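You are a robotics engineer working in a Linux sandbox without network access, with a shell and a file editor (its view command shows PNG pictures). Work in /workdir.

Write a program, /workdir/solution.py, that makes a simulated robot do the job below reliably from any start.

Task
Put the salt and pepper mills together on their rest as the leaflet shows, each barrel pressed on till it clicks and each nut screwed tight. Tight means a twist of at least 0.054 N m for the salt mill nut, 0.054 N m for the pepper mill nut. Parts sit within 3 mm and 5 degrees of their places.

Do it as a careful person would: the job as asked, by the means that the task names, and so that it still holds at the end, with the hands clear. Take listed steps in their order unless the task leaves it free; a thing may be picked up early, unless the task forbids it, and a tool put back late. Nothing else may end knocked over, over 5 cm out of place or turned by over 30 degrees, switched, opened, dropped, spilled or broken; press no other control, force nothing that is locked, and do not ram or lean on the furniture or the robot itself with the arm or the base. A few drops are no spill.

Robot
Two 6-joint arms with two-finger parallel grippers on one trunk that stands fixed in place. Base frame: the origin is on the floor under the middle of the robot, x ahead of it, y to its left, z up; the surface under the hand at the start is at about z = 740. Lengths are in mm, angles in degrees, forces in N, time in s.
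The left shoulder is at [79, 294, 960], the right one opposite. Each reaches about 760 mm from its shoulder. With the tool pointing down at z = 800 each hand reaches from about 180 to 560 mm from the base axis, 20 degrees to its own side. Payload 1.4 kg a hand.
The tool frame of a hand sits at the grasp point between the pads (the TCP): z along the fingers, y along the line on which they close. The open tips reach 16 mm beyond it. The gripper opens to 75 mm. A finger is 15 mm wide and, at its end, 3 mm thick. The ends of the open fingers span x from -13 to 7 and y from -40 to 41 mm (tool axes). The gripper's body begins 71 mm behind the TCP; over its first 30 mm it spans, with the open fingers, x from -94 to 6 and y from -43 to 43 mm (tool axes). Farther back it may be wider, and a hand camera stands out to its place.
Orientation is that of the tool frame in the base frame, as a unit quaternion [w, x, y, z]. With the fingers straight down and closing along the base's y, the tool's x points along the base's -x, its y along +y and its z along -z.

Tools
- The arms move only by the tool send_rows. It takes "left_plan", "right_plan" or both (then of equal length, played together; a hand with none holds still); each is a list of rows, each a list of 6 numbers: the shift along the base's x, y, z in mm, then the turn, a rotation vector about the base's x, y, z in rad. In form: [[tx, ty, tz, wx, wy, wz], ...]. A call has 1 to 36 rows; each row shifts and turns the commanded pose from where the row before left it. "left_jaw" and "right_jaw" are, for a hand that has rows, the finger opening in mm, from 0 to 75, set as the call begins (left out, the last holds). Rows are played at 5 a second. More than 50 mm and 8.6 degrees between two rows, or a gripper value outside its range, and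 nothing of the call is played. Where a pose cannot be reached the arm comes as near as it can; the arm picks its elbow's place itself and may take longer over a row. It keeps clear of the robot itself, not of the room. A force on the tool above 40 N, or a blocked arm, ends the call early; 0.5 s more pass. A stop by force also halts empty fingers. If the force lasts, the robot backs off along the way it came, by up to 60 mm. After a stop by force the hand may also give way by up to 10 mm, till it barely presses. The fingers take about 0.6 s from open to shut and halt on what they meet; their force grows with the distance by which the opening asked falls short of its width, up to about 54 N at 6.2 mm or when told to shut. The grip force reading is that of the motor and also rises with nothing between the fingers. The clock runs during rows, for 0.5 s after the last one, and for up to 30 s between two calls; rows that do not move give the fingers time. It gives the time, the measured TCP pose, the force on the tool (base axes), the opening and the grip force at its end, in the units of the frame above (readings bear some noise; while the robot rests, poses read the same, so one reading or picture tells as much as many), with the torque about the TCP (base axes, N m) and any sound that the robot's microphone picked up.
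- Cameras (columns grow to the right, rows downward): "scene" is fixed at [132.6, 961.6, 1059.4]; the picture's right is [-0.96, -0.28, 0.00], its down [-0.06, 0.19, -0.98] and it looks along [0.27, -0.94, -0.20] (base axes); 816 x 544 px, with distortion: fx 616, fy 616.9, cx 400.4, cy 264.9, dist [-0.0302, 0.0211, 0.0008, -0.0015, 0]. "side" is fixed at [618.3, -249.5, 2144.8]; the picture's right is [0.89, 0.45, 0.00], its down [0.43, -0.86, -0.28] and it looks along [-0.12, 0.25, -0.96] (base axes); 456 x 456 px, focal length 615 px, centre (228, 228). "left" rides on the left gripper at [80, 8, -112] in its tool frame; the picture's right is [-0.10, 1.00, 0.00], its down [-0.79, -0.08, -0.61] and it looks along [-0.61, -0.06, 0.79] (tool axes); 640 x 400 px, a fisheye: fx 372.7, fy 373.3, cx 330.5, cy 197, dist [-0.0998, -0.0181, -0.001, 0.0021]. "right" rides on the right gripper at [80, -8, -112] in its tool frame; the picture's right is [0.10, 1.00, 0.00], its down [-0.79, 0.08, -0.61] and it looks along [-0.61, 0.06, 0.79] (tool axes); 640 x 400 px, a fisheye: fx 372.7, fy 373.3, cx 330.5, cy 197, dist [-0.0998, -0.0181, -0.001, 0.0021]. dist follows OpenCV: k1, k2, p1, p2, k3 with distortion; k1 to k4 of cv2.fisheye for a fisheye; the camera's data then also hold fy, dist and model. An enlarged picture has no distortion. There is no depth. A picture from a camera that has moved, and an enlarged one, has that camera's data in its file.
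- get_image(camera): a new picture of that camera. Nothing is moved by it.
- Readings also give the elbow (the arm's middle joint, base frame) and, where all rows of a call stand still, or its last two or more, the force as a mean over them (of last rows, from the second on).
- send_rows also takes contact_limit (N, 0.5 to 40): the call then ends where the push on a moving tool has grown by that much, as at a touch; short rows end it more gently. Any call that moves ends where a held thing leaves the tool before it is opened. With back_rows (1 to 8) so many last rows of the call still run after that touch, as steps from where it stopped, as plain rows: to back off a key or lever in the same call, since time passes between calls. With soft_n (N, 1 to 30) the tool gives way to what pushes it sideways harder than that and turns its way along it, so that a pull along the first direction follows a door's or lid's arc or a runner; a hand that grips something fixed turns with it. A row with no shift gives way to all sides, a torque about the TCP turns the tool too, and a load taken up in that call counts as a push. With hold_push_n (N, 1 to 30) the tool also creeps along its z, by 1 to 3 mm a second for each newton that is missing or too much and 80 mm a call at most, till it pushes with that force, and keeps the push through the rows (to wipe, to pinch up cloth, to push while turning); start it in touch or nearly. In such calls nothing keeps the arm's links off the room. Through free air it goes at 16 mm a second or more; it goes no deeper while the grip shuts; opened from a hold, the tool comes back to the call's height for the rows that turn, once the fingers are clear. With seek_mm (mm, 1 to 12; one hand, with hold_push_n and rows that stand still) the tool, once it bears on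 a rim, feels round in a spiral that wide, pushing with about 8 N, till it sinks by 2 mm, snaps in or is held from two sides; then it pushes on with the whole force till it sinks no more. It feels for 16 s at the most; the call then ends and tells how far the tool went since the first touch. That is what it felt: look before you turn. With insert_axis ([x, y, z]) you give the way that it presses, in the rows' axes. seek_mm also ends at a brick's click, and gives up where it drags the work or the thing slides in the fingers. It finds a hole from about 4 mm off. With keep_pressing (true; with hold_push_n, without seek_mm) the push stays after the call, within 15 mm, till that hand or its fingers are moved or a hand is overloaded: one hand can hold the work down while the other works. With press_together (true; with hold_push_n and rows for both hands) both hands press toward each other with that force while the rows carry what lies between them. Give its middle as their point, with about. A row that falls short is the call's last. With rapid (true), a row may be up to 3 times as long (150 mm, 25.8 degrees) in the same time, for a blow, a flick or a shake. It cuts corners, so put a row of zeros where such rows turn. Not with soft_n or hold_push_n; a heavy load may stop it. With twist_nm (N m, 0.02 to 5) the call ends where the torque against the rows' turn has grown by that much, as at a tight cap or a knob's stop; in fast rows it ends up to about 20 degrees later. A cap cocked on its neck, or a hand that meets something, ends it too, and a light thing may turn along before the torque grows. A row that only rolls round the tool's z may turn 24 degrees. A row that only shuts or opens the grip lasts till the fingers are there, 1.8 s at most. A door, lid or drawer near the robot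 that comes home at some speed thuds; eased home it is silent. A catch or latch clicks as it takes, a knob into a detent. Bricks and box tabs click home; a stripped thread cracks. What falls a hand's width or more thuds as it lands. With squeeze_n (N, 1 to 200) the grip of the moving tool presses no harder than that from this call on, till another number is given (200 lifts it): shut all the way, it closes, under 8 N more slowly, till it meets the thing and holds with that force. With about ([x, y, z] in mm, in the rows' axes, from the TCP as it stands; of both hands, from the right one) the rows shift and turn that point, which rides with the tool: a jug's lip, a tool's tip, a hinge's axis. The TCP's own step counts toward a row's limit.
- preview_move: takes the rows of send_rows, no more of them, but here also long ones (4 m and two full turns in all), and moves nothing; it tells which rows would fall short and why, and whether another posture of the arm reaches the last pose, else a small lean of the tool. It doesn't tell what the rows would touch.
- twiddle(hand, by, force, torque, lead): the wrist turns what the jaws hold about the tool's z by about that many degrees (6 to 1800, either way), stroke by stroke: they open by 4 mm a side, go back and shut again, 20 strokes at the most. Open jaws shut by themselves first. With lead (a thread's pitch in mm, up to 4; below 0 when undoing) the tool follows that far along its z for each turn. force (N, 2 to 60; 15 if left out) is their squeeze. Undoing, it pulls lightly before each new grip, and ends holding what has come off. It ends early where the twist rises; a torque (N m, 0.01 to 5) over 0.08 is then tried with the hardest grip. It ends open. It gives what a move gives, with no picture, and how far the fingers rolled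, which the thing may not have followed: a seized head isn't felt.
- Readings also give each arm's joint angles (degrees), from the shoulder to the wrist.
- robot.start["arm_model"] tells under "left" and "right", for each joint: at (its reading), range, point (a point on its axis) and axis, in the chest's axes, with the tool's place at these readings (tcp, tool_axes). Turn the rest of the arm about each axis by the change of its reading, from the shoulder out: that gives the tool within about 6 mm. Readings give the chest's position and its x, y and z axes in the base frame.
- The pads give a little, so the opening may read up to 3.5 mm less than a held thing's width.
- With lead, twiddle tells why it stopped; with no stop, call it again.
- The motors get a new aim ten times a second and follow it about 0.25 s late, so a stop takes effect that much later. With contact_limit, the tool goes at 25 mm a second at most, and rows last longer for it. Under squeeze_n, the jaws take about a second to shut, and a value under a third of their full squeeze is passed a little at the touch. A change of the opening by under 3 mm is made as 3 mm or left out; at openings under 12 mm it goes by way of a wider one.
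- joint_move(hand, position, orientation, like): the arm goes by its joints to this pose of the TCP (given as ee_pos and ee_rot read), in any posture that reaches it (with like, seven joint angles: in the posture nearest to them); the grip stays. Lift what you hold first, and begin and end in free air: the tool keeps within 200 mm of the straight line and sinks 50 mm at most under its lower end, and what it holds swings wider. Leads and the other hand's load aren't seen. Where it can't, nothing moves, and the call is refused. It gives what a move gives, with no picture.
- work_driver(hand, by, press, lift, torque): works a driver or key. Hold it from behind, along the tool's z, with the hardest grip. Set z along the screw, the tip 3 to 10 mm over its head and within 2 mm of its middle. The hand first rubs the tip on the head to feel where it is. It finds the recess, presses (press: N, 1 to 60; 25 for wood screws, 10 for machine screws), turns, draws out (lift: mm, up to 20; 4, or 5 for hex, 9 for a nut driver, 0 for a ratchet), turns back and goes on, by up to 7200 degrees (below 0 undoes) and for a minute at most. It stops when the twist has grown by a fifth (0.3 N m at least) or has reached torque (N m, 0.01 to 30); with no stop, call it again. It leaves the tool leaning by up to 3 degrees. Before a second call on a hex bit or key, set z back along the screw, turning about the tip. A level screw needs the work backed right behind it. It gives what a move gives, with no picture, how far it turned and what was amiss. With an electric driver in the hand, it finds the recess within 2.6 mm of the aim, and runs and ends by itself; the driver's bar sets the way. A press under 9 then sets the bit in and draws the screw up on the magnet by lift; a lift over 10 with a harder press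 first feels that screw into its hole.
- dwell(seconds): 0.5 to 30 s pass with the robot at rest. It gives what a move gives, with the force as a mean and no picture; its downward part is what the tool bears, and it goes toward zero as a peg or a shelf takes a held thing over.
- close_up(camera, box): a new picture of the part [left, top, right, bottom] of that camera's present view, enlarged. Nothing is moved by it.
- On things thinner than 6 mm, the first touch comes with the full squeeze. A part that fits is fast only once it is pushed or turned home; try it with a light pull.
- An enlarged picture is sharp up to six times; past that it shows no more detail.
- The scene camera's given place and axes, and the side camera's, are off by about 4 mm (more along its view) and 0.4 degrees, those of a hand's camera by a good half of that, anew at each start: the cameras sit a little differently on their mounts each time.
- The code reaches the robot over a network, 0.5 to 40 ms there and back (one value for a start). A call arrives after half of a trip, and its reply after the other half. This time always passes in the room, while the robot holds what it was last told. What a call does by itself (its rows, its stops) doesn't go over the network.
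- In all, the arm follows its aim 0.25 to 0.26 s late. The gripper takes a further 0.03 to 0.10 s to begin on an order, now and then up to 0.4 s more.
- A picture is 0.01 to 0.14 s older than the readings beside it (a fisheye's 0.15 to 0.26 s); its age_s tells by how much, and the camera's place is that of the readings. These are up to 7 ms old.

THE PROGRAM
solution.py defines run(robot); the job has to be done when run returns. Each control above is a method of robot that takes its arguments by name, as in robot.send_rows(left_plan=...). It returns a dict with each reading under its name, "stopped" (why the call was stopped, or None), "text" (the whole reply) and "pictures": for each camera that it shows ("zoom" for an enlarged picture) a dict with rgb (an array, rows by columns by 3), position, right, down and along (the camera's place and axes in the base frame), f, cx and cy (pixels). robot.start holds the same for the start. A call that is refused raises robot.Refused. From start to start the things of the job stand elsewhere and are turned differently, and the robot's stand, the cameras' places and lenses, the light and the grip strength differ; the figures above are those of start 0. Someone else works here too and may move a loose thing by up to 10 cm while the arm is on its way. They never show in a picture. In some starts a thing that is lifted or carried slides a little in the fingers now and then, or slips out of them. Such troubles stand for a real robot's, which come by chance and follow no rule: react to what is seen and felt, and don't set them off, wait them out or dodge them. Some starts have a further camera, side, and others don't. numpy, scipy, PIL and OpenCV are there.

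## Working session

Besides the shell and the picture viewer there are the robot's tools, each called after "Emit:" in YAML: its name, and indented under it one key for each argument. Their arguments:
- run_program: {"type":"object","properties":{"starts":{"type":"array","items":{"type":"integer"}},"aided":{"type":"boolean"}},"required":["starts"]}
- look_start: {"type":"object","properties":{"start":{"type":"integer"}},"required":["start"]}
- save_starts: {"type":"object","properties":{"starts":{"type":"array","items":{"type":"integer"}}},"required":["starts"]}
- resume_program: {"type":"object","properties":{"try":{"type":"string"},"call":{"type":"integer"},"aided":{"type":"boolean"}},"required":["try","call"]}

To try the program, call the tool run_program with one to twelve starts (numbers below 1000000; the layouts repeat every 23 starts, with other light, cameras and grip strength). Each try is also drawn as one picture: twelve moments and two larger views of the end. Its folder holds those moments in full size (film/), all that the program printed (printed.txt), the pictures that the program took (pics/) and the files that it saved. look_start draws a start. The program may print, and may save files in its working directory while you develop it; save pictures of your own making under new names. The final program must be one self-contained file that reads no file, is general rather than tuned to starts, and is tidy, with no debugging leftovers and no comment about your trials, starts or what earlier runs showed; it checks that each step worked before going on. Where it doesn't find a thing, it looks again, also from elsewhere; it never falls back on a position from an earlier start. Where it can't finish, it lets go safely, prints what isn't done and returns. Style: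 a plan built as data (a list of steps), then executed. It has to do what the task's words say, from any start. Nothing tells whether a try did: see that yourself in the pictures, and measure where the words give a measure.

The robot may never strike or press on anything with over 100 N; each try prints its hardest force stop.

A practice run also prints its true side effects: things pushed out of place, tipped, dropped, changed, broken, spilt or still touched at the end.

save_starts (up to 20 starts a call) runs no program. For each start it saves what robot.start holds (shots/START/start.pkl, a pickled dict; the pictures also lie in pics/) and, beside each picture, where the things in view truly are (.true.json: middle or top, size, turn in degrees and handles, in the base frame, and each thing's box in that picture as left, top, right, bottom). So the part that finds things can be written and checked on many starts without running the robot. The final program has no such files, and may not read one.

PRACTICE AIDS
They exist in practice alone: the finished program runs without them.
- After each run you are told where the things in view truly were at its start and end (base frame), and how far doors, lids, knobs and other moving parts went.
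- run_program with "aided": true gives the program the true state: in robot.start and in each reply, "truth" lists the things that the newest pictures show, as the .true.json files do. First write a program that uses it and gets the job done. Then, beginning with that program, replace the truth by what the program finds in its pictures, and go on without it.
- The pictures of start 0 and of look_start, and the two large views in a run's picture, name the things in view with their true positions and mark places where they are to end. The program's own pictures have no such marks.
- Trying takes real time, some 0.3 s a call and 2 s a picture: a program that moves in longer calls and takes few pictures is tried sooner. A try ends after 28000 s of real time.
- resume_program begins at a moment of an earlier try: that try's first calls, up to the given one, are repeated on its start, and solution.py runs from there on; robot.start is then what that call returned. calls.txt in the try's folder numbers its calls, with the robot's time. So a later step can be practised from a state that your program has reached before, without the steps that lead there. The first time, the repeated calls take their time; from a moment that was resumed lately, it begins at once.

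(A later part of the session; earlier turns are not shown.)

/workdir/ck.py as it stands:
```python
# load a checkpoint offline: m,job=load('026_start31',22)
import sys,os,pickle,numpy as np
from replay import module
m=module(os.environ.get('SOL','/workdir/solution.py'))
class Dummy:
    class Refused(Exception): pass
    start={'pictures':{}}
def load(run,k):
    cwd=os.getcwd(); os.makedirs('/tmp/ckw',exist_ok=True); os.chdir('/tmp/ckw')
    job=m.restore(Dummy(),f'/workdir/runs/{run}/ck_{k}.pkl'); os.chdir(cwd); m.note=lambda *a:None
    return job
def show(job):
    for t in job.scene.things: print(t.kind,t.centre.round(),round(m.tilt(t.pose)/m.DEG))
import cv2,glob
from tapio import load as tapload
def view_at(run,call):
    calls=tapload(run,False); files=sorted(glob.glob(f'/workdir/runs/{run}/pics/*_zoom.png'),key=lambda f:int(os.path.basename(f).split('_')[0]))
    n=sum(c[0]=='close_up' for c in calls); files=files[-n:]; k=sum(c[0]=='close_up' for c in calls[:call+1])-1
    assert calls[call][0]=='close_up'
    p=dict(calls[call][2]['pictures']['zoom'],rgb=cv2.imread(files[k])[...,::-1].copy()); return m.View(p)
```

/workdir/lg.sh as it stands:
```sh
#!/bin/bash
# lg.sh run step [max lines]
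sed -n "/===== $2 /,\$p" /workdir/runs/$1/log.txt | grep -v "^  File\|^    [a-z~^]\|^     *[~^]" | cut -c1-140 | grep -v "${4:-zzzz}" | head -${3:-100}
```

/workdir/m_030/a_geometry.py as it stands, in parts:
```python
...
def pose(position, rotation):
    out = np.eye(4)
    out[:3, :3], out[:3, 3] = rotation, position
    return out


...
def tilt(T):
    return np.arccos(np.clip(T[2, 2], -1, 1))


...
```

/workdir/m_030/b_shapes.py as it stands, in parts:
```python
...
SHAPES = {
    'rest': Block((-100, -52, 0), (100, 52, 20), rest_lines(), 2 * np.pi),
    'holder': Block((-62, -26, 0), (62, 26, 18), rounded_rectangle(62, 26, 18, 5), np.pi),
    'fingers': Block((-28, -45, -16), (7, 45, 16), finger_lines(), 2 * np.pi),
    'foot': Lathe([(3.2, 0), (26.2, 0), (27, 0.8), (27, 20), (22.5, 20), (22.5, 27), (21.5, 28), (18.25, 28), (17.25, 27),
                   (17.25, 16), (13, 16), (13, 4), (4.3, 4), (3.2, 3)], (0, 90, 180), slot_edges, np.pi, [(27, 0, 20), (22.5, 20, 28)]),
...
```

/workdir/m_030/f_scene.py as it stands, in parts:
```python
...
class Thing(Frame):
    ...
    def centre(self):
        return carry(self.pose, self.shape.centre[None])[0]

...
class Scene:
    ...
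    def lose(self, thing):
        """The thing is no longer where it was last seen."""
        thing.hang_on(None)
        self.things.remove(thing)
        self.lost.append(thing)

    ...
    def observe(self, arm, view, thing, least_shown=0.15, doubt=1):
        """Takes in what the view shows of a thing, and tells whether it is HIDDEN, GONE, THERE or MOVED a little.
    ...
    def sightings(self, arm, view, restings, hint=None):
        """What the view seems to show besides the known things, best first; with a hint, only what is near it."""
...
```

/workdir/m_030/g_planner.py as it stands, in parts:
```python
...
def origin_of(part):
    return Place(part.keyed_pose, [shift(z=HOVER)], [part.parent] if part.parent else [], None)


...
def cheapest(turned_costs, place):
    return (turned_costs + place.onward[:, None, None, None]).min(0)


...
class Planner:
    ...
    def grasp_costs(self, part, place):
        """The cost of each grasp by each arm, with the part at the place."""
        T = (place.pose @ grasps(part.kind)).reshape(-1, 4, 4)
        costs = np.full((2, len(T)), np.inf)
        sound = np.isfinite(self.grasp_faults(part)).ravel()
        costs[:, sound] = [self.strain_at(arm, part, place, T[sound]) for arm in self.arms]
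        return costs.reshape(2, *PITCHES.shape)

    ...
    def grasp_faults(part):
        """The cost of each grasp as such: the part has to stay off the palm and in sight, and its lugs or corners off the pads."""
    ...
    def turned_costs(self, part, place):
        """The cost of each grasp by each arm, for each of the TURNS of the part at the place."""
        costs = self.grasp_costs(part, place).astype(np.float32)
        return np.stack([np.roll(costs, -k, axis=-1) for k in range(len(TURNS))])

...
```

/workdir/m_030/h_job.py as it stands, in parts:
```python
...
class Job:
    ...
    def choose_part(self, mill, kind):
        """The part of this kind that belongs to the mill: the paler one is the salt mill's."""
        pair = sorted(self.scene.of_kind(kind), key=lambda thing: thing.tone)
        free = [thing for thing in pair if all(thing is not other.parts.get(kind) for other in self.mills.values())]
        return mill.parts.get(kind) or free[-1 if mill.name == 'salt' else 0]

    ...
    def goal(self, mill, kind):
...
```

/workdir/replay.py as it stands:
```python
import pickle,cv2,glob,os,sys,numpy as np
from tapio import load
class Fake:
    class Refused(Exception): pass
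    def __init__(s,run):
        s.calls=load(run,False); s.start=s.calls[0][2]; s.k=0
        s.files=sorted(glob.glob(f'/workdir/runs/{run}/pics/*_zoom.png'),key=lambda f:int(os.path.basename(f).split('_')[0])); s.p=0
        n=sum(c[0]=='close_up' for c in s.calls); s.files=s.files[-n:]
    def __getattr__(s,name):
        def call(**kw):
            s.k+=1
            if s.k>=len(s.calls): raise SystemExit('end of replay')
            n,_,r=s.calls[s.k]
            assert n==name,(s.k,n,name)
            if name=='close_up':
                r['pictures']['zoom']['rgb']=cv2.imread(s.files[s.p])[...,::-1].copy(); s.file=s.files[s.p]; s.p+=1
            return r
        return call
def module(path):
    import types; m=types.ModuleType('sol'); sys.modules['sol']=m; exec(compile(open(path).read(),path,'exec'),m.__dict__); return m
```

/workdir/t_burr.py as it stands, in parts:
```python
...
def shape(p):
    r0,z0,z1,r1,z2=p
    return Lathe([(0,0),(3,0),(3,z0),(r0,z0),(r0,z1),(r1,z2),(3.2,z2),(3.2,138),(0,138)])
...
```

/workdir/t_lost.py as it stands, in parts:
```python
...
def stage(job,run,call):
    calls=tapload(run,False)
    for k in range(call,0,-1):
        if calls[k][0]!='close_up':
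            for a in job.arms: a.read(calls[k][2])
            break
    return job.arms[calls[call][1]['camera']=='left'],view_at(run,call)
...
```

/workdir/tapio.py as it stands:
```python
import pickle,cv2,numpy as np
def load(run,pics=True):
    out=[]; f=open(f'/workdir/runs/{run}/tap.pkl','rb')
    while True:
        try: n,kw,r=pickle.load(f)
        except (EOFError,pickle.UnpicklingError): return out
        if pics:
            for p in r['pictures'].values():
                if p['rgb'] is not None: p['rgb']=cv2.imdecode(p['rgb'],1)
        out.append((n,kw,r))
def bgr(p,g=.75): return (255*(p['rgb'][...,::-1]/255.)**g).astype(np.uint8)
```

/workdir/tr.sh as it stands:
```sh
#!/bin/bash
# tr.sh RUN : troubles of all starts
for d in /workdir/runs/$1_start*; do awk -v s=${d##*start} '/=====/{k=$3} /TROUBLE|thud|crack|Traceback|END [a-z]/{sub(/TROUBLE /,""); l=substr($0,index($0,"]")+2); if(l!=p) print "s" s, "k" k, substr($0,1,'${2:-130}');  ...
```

```bash
cd /workdir && ./tr.sh 030 150 | cut -c1-200 | head -90; grep -a -c REGRIP runs/030_start*/log.txt
```

```text
s115 k5 [244] the shaft is held up 14 mm above its seat
s115 k3 [264] the shaft is not where it should be
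s115 k5 [369] the shaft is held up 3 mm above its seat
s115 k24 [1561] a pose was out of the reach of the right arm
s117 k4 [205] the foot is not where it should be
s117 k17 [934] no way is found to bring the head to its place
s117 k17 [960] END no way is found to bring the head to its place
s118 k4 [134] the foot is not where it should be
s118 k7 [302] the shaft is not where it should be
s119 k9 [417] the left arm was stopped: stopped in row 7 (left hand): the force on the tool changed by as much as was asked; the commanded pose now lies on th
s120 k5 [209] the shaft is held up 11 mm above its seat
s120 k15 [651] the collar is not between the fingers
s122 k4 [131] the foot is not where it should be
s123 k19 [935] the nut is held up 7 mm above its seat
s124 k7 [315] a pose was out of the reach of the left arm
s124 k10 [506] the left arm was stopped: stopped in row 6 (left hand): the held thing left the tool; the commanded pose is now the measured one
s124 k15 [710] the left arm was stopped: stopped in row 8 (left hand): the held thing left the tool; the commanded pose is now the measured one
s124 k15 [723] the collar is not between the fingers
s124 k19 [972] the nut is held up 7 mm above its seat
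s128 k4 [146] the foot is not where it should be
s134 k13 [519] a pose is beyond the reach of the right arm
s134 k16 [725] the collar is not where it should be
s137 k15 [618] the collar is not between the fingers
runs/030_start115/log.txt:2
runs/030_start117/log.txt:0
runs/030_start118/log.txt:3
runs/030_start119/log.txt:1
runs/030_start120/log.txt:2
runs/030_start122/log.txt:0
runs/030_start123/log.txt:2
runs/030_start124/log.txt:1
runs/030_start128/log.txt:2
runs/030_start133/log.txt:2
runs/030_start134/log.txt:0
runs/030_start137/log.txt:0
```

```bash
cd /workdir && cat /sys/fs/cgroup/memory.events /sys/fs/cgroup/memory.max /sys/fs/cgroup/memory.peak 2>/dev/null; dmesg 2>/dev/null | tail -5; free -m; cat > /tmp/t.py <<'EOF'
from t_lost import *
import time,tracemalloc,resource
run='030_start122'
calls=tapload(run,False); print(len(calls),[c[0] for c in calls[-4:]])
job=load(run,4); sc=job.scene; b=job.choose_part(job.mills['pepper'],'foot'); sc.lose(b)
print('rss',resource.getrusage(0).ru_maxrss//1000)
arm,v=stage(job,run,134)
tracemalloc.start()
for t in sorted(sc.things,key=lambda t:-len(t.shape.skin)): sc.observe(arm,v,t,0.6,doubt=int(not t.shape.round))
print('observe',tracemalloc.get_traced_memory()[1]//1e6); tracemalloc.reset_peak()
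R=[('foot',R) for R in m.SHAPES['foot'].restings]
S=sc.sightings(arm,v,R); print([(round(m.tilt(s.pose)/m.DEG),s.centre.round().tolist(),round(float(s.support),2)) for s in S[:4]])
print('sight',tracemalloc.get_traced_memory()[1]//1e6); tracemalloc.reset_peak()
if len(calls)>135:
    arm,v=stage(job,run,135)
    rivals=R+[u for u in m.USUAL_RESTINGS if u[0] in m.PARTS and u[0]!='foot']
    S=sc.sightings(arm,v,rivals,S[0]); print([(s.kind,round(m.tilt(s.pose)/m.DEG),s.centre.round().tolist(),round(float(s.support),2)) for s in S[:4]])
    print('close',tracemalloc.get_traced_memory()[1]//1e6); tracemalloc.reset_peak()
print('rss',resource.getrusage(0).ru_maxrss//1000)
EOF
OMP_NUM_THREADS=1 python3 - < /tmp/t.py; ls -la --time-style=full-iso runs/030_start122 | head -20
```

```text
               total        used        free      shared  buff/cache   available
Mem:            3984         415        2771          13        1068        3569
Swap:              0           0           0
135 ['close_up', 'send_rows', 'send_rows', 'close_up']
rss 90
observe 2.0
[]
sight 27.0
rss 138
total 11040
drwxr-xr-x   5 agent agent    4096 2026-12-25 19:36:26.126191174 +0000 .
drwxr-xr-x 107 agent agent    4096 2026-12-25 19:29:35.778173867 +0000 ..
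-rw-r--r--   1 agent agent   47248 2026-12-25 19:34:10.754824905 +0000 busy.png
-rw-r--r--   1 agent agent    2715 1970-01-01 00:00:00.000000000 +0000 calls.txt
-rw-r--r--   1 agent agent 1661560 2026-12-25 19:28:40.487905230 +0000 ck_0.pkl
-rw-r--r--   1 agent agent 1668922 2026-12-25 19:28:59.847660118 +0000 ck_1.pkl
-rw-r--r--   1 agent agent 1669064 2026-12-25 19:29:45.884994766 +0000 ck_2.pkl
-rw-r--r--   1 agent agent 1994829 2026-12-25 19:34:10.962185473 +0000 ck_3.pkl
-rw-r--r--   1 agent agent 1994958 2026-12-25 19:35:34.178188983 +0000 ck_4.pkl
drwxr-xr-x   2 agent agent    4096 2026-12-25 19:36:26.106191174 +0000 film
-rw-r--r--   1 agent agent 1857137 1970-01-01 00:00:00.000000000 +0000 film.png
-rw-r--r--   1 agent agent   13808 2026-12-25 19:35:56.388282780 +0000 log.txt
drwxr-xr-x   2 agent agent    4096 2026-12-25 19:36:01.756535400 +0000 pics
-rw-r--r--   1 agent agent       0 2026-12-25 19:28:39.744693499 +0000 printed.txt
-rw-r--r--   1 agent agent  141371 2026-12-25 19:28:39.391391946 +0000 solution.py
-rw-r--r--   1 agent agent  203089 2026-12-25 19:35:56.114189909 +0000 tap.pkl
drwxr-xr-x   2 agent agent    4096 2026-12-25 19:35:56.262189915 +0000 v
```

```bash
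cd /workdir && ./lg.sh 030_start117 17 12 | cut -c1-200; cat > /tmp/t.py <<'EOF'
from ck import *
job=load('030_start117',17); show(job); P=job.planner
mill=job.mills['salt']; part=job.choose_part(mill,'head'); goal=job.goal(mill,'head'); origin=m.origin_of(part)
first=P.grasp_costs(part,origin)+P.grasp_faults(part)
print('first',np.isfinite(first).sum((1,2)),first.min((1,2)))
g=m.cheapest(P.turned_costs(part,goal),goal); print('goal',np.isfinite(g).sum((1,2)),g.min((1,2)))
for a in job.arms: print(a.side,a.hand.pose[:3,3],a.parked,a.stations[0][:3,3])
EOF
OMP_NUM_THREADS=1 python3 - < /tmp/t.py
```

```text
[934] ===== 17 fit the salt mill's head clock 1462 real 1929 cpu 205
[934] TROUBLE no way is found to bring the head to its place
[936] TROUBLE no way is found to bring the head to its place
[938] TROUBLE no way is found to bring the head to its place
[940] TROUBLE no way is found to bring the head to its place
[942] TROUBLE no way is found to bring the head to its place
[944] TROUBLE no way is found to bring the head to its place
[946] TROUBLE no way is found to bring the head to its place
[948] TROUBLE no way is found to bring the head to its place
[950] TROUBLE no way is found to bring the head to its place
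[952] TROUBLE no way is found to bring the head to its place
[954] TROUBLE no way is found to bring the head to its place
rest [484.  70. 750.] 0
holder [ 561. -123.  749.] 1
shaft [498. 118. 829.] 0
shaft [489.  20. 828.] 0
head [352. -28. 758.] 0
collar [499. 118. 860.] 0
sleeve [490.  19. 791.] 0
sleeve [498. 119. 792.] 0
nut [ 481. -280.  749.] 0
barrel [490.  20. 815.] 0
ring [490.  19. 780.] 0
foot [498. 119. 767.] 0
collar [490.  19. 859.] 0
barrel [499. 118. 815.] 1
ring [498. 118. 780.] 0
nut [452. 359. 749.] 0
head [780. 264. 766.] 93
foot [490.  19. 767.] 0
first [0 0] [inf inf]
goal [ 832 1108] [0.5 0. ]
right [ 414.9 -104.4 1015.6] False [ 250. -370.  990.]
left [485.9  20.4 890.1] False [250. 370. 990.]
```

```bash
cd /workdir && grep -a "inspect\|THING\|=====" runs/030_start117/log.txt | cut -c1-210 | head -90
```

```text
[0] ===== 0 find the rest clock 0 real 0 cpu 1
[12] v3 inspect rest 0.82 at [476.   83.7] -> [('rest', 0.79, 17.2), ('rest', 0.77, 16.6)]
[12] ===== 1 calibrate the arms clock 33 real 33 cpu 3
[27] ===== 2 find the parts clock 61 real 76 cpu 5
[30] v12 inspect holder 0.86 at [ 559.6 -125.7] -> [('holder', 0.76, 9.1), ('holder', 0.76, 9.1), ('holder', 0.76, 9.1)]
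[33] v15 inspect head 0.97 at [352.5 -29.7] -> [('head', 0.92, 7.8), ('head', 0.92, 7.5)]
[34] v16 inspect collar 0.61 at [ 369.2 -239.1] -> [('collar', 0.84, 10.6), ('collar', 0.83, 10.3)]
[37] v18 inspect holder 0.80 at [746.6  19.6] -> [('holder', 0.51, 4.7), ('holder', 0.48, 4.3)]
[38] v19 inspect barrel 0.58 at [691.6  57.6] -> [('holder', 0.58, 4.8), ('holder', 0.47, 4.1)]
[39] v20 inspect sleeve 0.65 at [ 455.2 -215.6] -> [('sleeve', 0.86, 7.5), ('sleeve', 0.86, 7.3)]
[40] v21 inspect sleeve 0.63 at [643.6 -40. ] -> [('sleeve', 0.84, 7.2), ('sleeve', 0.83, 6.8), ('holder', 0.38, 2.3)]
[41] v22 inspect nut 0.59 at [ 481.9 -280. ] -> [('nut', 0.54, 3.4), ('nut', 0.54, 3.4)]
[44] v24 inspect barrel 0.67 at [ 613.5 -268.5] -> [('barrel', 0.66, 10.3), ('barrel', 0.66, 10.1)]
[53] v29 inspect ring 0.64 at [ 365.9 -335.1] -> [('ring', 0.68, 6.7), ('ring', 0.68, 6.7)]
[59] v32 inspect foot 0.46 at [334.  212.2] -> [('foot', 0.58, 9.8), ('foot', 0.58, 9.8)]
[60] v33 inspect foot 0.50 at [606.5 194.1] -> [('foot', 0.53, 7.2), ('foot', 0.52, 7.0)]
[69] v37 inspect collar 0.60 at [622.4 318. ] -> [('collar', 0.75, 9.2), ('collar', 0.74, 8.9), ('holder', 0.44, 3.1)]
[72] v39 inspect barrel 0.74 at [493.9 278.9] -> [('barrel', 0.81, 13.1), ('barrel', 0.81, 13.1)]
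[73] v40 inspect head 0.46 at [546.2 350. ] -> [('head', 0.51, 3.4), ('head', 0.51, 3.4)]
[76] v42 inspect ring 0.69 at [405.  299.6] -> [('ring', 0.83, 9.1), ('ring', 0.83, 9.0)]
[77] v43 inspect barrel 0.58 at [706.4 190.3] -> [('barrel', 0.45, 3.1), ('holder', 0.39, 2.6), ('barrel', 0.37, 1.9)]
[78] v44 inspect nut 0.55 at [452.4 357.9] -> [('nut', 0.57, 3.7), ('nut', 0.57, 3.7)]
[79] v45 inspect sleeve 0.43 at [766.7 330. ] -> [('holder', 0.49, 4.4), ('holder', 0.44, 3.5)]
[84] v48 inspect head 0.60 at [489.4  20.9] -> [('head', 0.51, 2.8), ('head', 0.48, 2.4), ('head', 0.39, 1.5)]
[85] v49 inspect head 0.56 at [504.6 111.8] -> [('head', 0.44, 2.0), ('head', 0.37, 1.2), ('foot', 0.26, 0.2)]
[88] v51 inspect foot 0.44 at [728.3 -54.5] -> [('holder', 0.42, 3.2), ('foot', 0.4, 2.6), ('head', 0.45, 2.5)]
[89] v52 inspect head 0.42 at [715.6 -26.3] -> [('holder', 0.43, 3.3), ('head', 0.46, 2.9), ('foot', 0.41, 2.9)]
[90] v53 inspect head 0.45 at [454.5 -28.1] -> [('head', 0.45, 2.4), ('foot', 0.36, 1.6)]
[97] v57 inspect foot 0.42 at [747.4  93.4] -> [('holder', 0.6, 6.1), ('holder', 0.48, 4.2), ('foot', 0.45, 3.4)]
[104] v60 inspect foot 0.50 at [734.7  88.4] -> [('foot', 0.45, 3.5), ('holder', 0.41, 2.9), ('holder', 0.41, 2.9)]
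[112] v64 inspect head 0.45 at [ 575.  -184.9] -> [('head', 0.42, 2.0), ('barrel', 0.39, 1.9), ('head', 0.38, 1.5)]
[116] v66 inspect foot 0.47 at [711.2 405.1] -> [('holder', 0.38, 2.5), ('holder', 0.37, 2.2), ('head', 0.43, 2.2)]
[123] v69 inspect head 0.77 at [720.1 275.7] -> [('head', 0.5, 3.3), ('holder', 0.39, 2.6), ('holder', 0.39, 2.5)]
[124] v70 inspect head 0.44 at [596.9 314.1] -> []
[141] v75 inspect foot 0.42 at [713.3 408. ] -> [('holder', 0.4, 2.6), ('holder', 0.38, 2.4), ('foot', 0.27, 0.4)]
[142] v76 inspect head 0.53 at [775.5 280. ] -> [('head', 0.58, 4.2), ('barrel', 0.47, 3.5), ('foot', 0.44, 3.0)]
[143] v77 inspect head 0.52 at [503.3 502.5] -> [('head', 0.45, 2.9)]
[159] THING barrel [ 651.7 -283.2  765.5] key 159 sup [0.67, 0.65, 0.6, 0.59, 0.54, 0.42, 0.4, 0.42, 0.42, 0.59, 0.55, 0.6, 0.43, 0.42, 0.44, 0.6] tone -1.59 [[-2.08, 1.39], [-2.36, 0.5], [-0.95, 1.11], [-0.96,
[159] THING barrel [535.2 277.8 766.3] key 178 sup [0.81, 0.68, 0.65, 0.72, 0.76, 0.72, 0.71] tone 0.44 [[0.2, 2.75], [0.04, 0.77], [0.9, 0.65], [0.77, 0.55], [0.61, 1.4], [0.83, 0.65], [0.44, 0.9]]
[159] THING collar [ 369.1 -238.4  749.6] key -0 sup [0.84, 0.78, 0.71, 0.47, 0.5, 0.67, 0.55, 0.51, 0.53, 0.49, 0.64] tone -0.04 [[0.51, 0.76], [0.42, 0.2], [0.19, 0.29], [-0.26, 0.8], [-0.33, 0.74], [0.08, 0.
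[159] THING collar [622.9 317.7 749.7] key 0 sup [0.75, 0.55, 0.56, 0.54, 0.54, 0.62, 0.58] tone -0.10 [[-0.28, 1.64], [-0.2, 0.61], [-0.08, 0.61], [0.0, 0.65], [0.01, 0.65], [0.17, 0.54], [-0.01, 0.75]]
[159] THING foot [332.5 211.6 753.8] key 96 sup [0.58, 0.41, 0.44, 0.43, 0.4] tone -2.96 [[-2.55, 0.43], [-3.09, 0.34], [-3.08, 0.58], [-3.14, 0.32]]
[159] THING foot [605.9 194.7 754.2] key 148 sup [0.52, 0.49, 0.53, 0.53, 0.53, 0.53, 0.52, 0.55] tone 0.08 [[0.29, 2.18], [0.24, 0.48], [0.22, 0.57], [0.25, 0.7], [-0.05, 0.71], [-0.08, 0.71], [-0.24, 0.61], [
[159] THING foot [719.  108.1 766.4] key -2 sup [0.49, 0.29, 0.14, 0.21, 0.24] tone -0.97 [[-0.97, 3.61]]
[159] THING head [352.1 -28.  758.3] key 35 sup [0.92, 0.98, 0.91, 0.89, 0.94, 0.91, 0.76, 0.76, 0.9, 0.85, 0.79] tone -0.46 [[0.49, 0.81], [0.66, 0.23], [-0.63, 0.49], [-0.71, 0.56], [-0.24, 0.38], [-0.69, 0.5
[159] THING head [546.6 350.1 757.8] key 5 sup [0.51, 0.42, 0.41, 0.39, 0.48, 0.38, 0.6, 0.49] tone -1.96 [[-2.59, 1.12], [-2.28, 0.56], [-2.04, 0.67], [-1.62, 0.64], [-0.7, 0.49], [-1.84, 0.76]]
[159] THING head [474.1  27.8 765.7] key -118 sup [0.45, 0.18, 0.1] tone -0.34 [[-0.34, 2.7]]
[159] THING head [480.  121.  766.3] key -100 sup [0.51, 0.1, 0.19, 0.07, 0.43, 0.08, 0.02] tone -0.28 [[-0.26, 2.56], [-0.33, 1.2]]
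[159] THING head [459.4  -9.  766. ] key -177 sup [0.43] tone -1.00 [[-1.0, 3.86]]
[159] THING head [717.2 258.  766.8] key 5 sup [0.51, 0.35] tone 0.05 [[0.05, 3.65]]
[159] THING head [779.7 262.9 766. ] key 7 sup [0.56] tone 0.03 [[0.03, 3.03]]
[159] THING head [492.7 537.  765.3] key -76 sup [0.34] tone 0.00 []
[159] THING holder [ 560.5 -123.6  748.6] key 120 sup [0.76, 0.89, 0.91, 0.93, 0.69, 0.61, 0.95, 0.86, 0.56, 0.9, 0.66, 0.93, 0.82, 0.84] tone 0.00 []
[159] THING nut [ 480.4 -280.3  749.3] key 0 sup [0.54, 0.57, 0.58, 0.57, 0.47, 0.59, 0.51, 0.46, 0.45, 0.43, 0.61] tone -0.16 [[-0.27, 1.24], [-0.04, 0.39], [-0.07, 0.42], [-0.05, 0.53], [-0.1, 0.74], [-0.09, 
[159] THING nut [452.5 358.4 749. ] key -0 sup [0.57, 0.54, 0.58, 0.55, 0.55, 0.57] tone -3.20 [[-3.36, 0.59], [-3.02, 0.43], [-3.14, 0.61], [-3.03, 0.61], [-3.26, 0.72], [-3.4, 0.42]]
[159] THING rest [484.1  69.9 749.6] key -95 sup [0.75, 0.88, 0.82, 0.79, 0.79, 0.79, 0.8, 0.81, 0.82, 0.75, 0.83, 0.9, 0.82, 0.9, 0.93, 0.85, 0.9, 0.9] tone 0.00 []
[159] THING ring [ 365.1 -334.9  751. ] key 27 sup [0.69, 0.65, 0.62, 0.62, 0.66, 0.66, 0.67, 0.67] tone -1.50 [[-0.48, 0.12], [-0.7, 0.22], [-1.4, 0.75], [-1.9, 0.72], [-1.28, 0.38], [-1.75, 0.49], [-1.47, 0.7
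[159] THING ring [404.8 300.  751.3] key 23 sup [0.82, 0.72, 0.73, 0.76, 0.71, 0.7, 0.74] tone 0.62 [[0.44, 0.4], [0.44, 0.34], [0.72, 0.37], [0.45, 0.71], [0.91, 0.46], [0.86, 0.59], [0.36, 0.26]]
[159] THING shaft [ 576.5 -150.8  827.9] key 124 sup [0.21, 0.53, 0.67, 0.73, 0.52, 0.5, 0.58, 0.62, 0.45, 0.53, 0.51, 0.49, 0.58] tone -0.12 [[-0.11, 0.97], [-0.13, 1.02], [-0.12, 1.25], [-0.14, 1.03], [-0.2, 
[159] THING shaft [544.5 -95.3 828.5] key 150 sup [0.47, 0.74, 0.73, 0.73, 0.59, 0.6, 0.57, 0.57, 0.74, 0.72, 0.53, 0.64, 0.59, 0.69] tone -0.90 [[-0.95, 3.03], [-0.97, 0.97], [-0.96, 1.02], [-0.66, 1.29], [-0.
[159] THING sleeve [ 454.1 -215.9  751.2] key 0 sup [0.88, 0.67, 0.45, 0.67, 0.59, 0.57, 0.53, 0.57, 0.68] tone -3.80 [[-3.85, 0.81], [-1.89, 0.51], [-4.4, 0.76], [-2.64, 0.54], [-4.28, 0.77], [-4.51, 0.76], [-
[159] THING sleeve [642.4 -40.1 751.1] key -0 sup [0.86, 0.64, 0.68, 0.55, 0.57, 0.53, 0.57, 0.56, 0.56, 0.39, 0.63, 0.5, 0.49, 0.54, 0.54, 0.57, 0.45] tone -3.71 [[-3.18, 2.07], [-2.94, 0.68], [-2.91, 0.83], [
[159] ===== 3 fit the salt mill's foot clock 363 real 594 cpu 93
[200] ===== 4 fit the pepper mill's foot clock 411 real 662 cpu 98
[209] v104 inspect foot 0.42 at [354.7 142.2] -> [('foot', 0.56, 8.7), ('foot', 0.56, 8.6)]
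[249] ===== 5 fit the salt mill's shaft clock 483 real 778 cpu 109
[343] ===== 6 fit the pepper mill's shaft clock 612 real 975 cpu 119
[387] ===== 7 fit the salt mill's ring clock 673 real 1065 cpu 124
[434] ===== 8 fit the pepper mill's ring clock 741 real 1149 cpu 132
[512] ===== 9 fit the salt mill's sleeve clock 864 real 1264 cpu 143
[573] ===== 10 fit the pepper mill's sleeve clock 950 real 1344 cpu 148
[620] ===== 11 fit the salt mill's barrel clock 1013 real 1408 cpu 151
[685] ===== 12 press home the salt mill's barrel clock 1122 real 1526 cpu 171
[712] ===== 13 fit the pepper mill's barrel clock 1161 real 1575 cpu 173
[783] ===== 14 press home the pepper mill's barrel clock 1290 real 1709 cpu 195
[813] ===== 15 fit the salt mill's collar clock 1332 real 1756 cpu 196
[872] ===== 16 fit the pepper mill's collar clock 1395 real 1843 cpu 200
[934] ===== 17 fit the salt mill's head clock 1462 real 1929 cpu 205
[960] ===== 26 take the hands away clock 1678 real 2209 cpu 401
```

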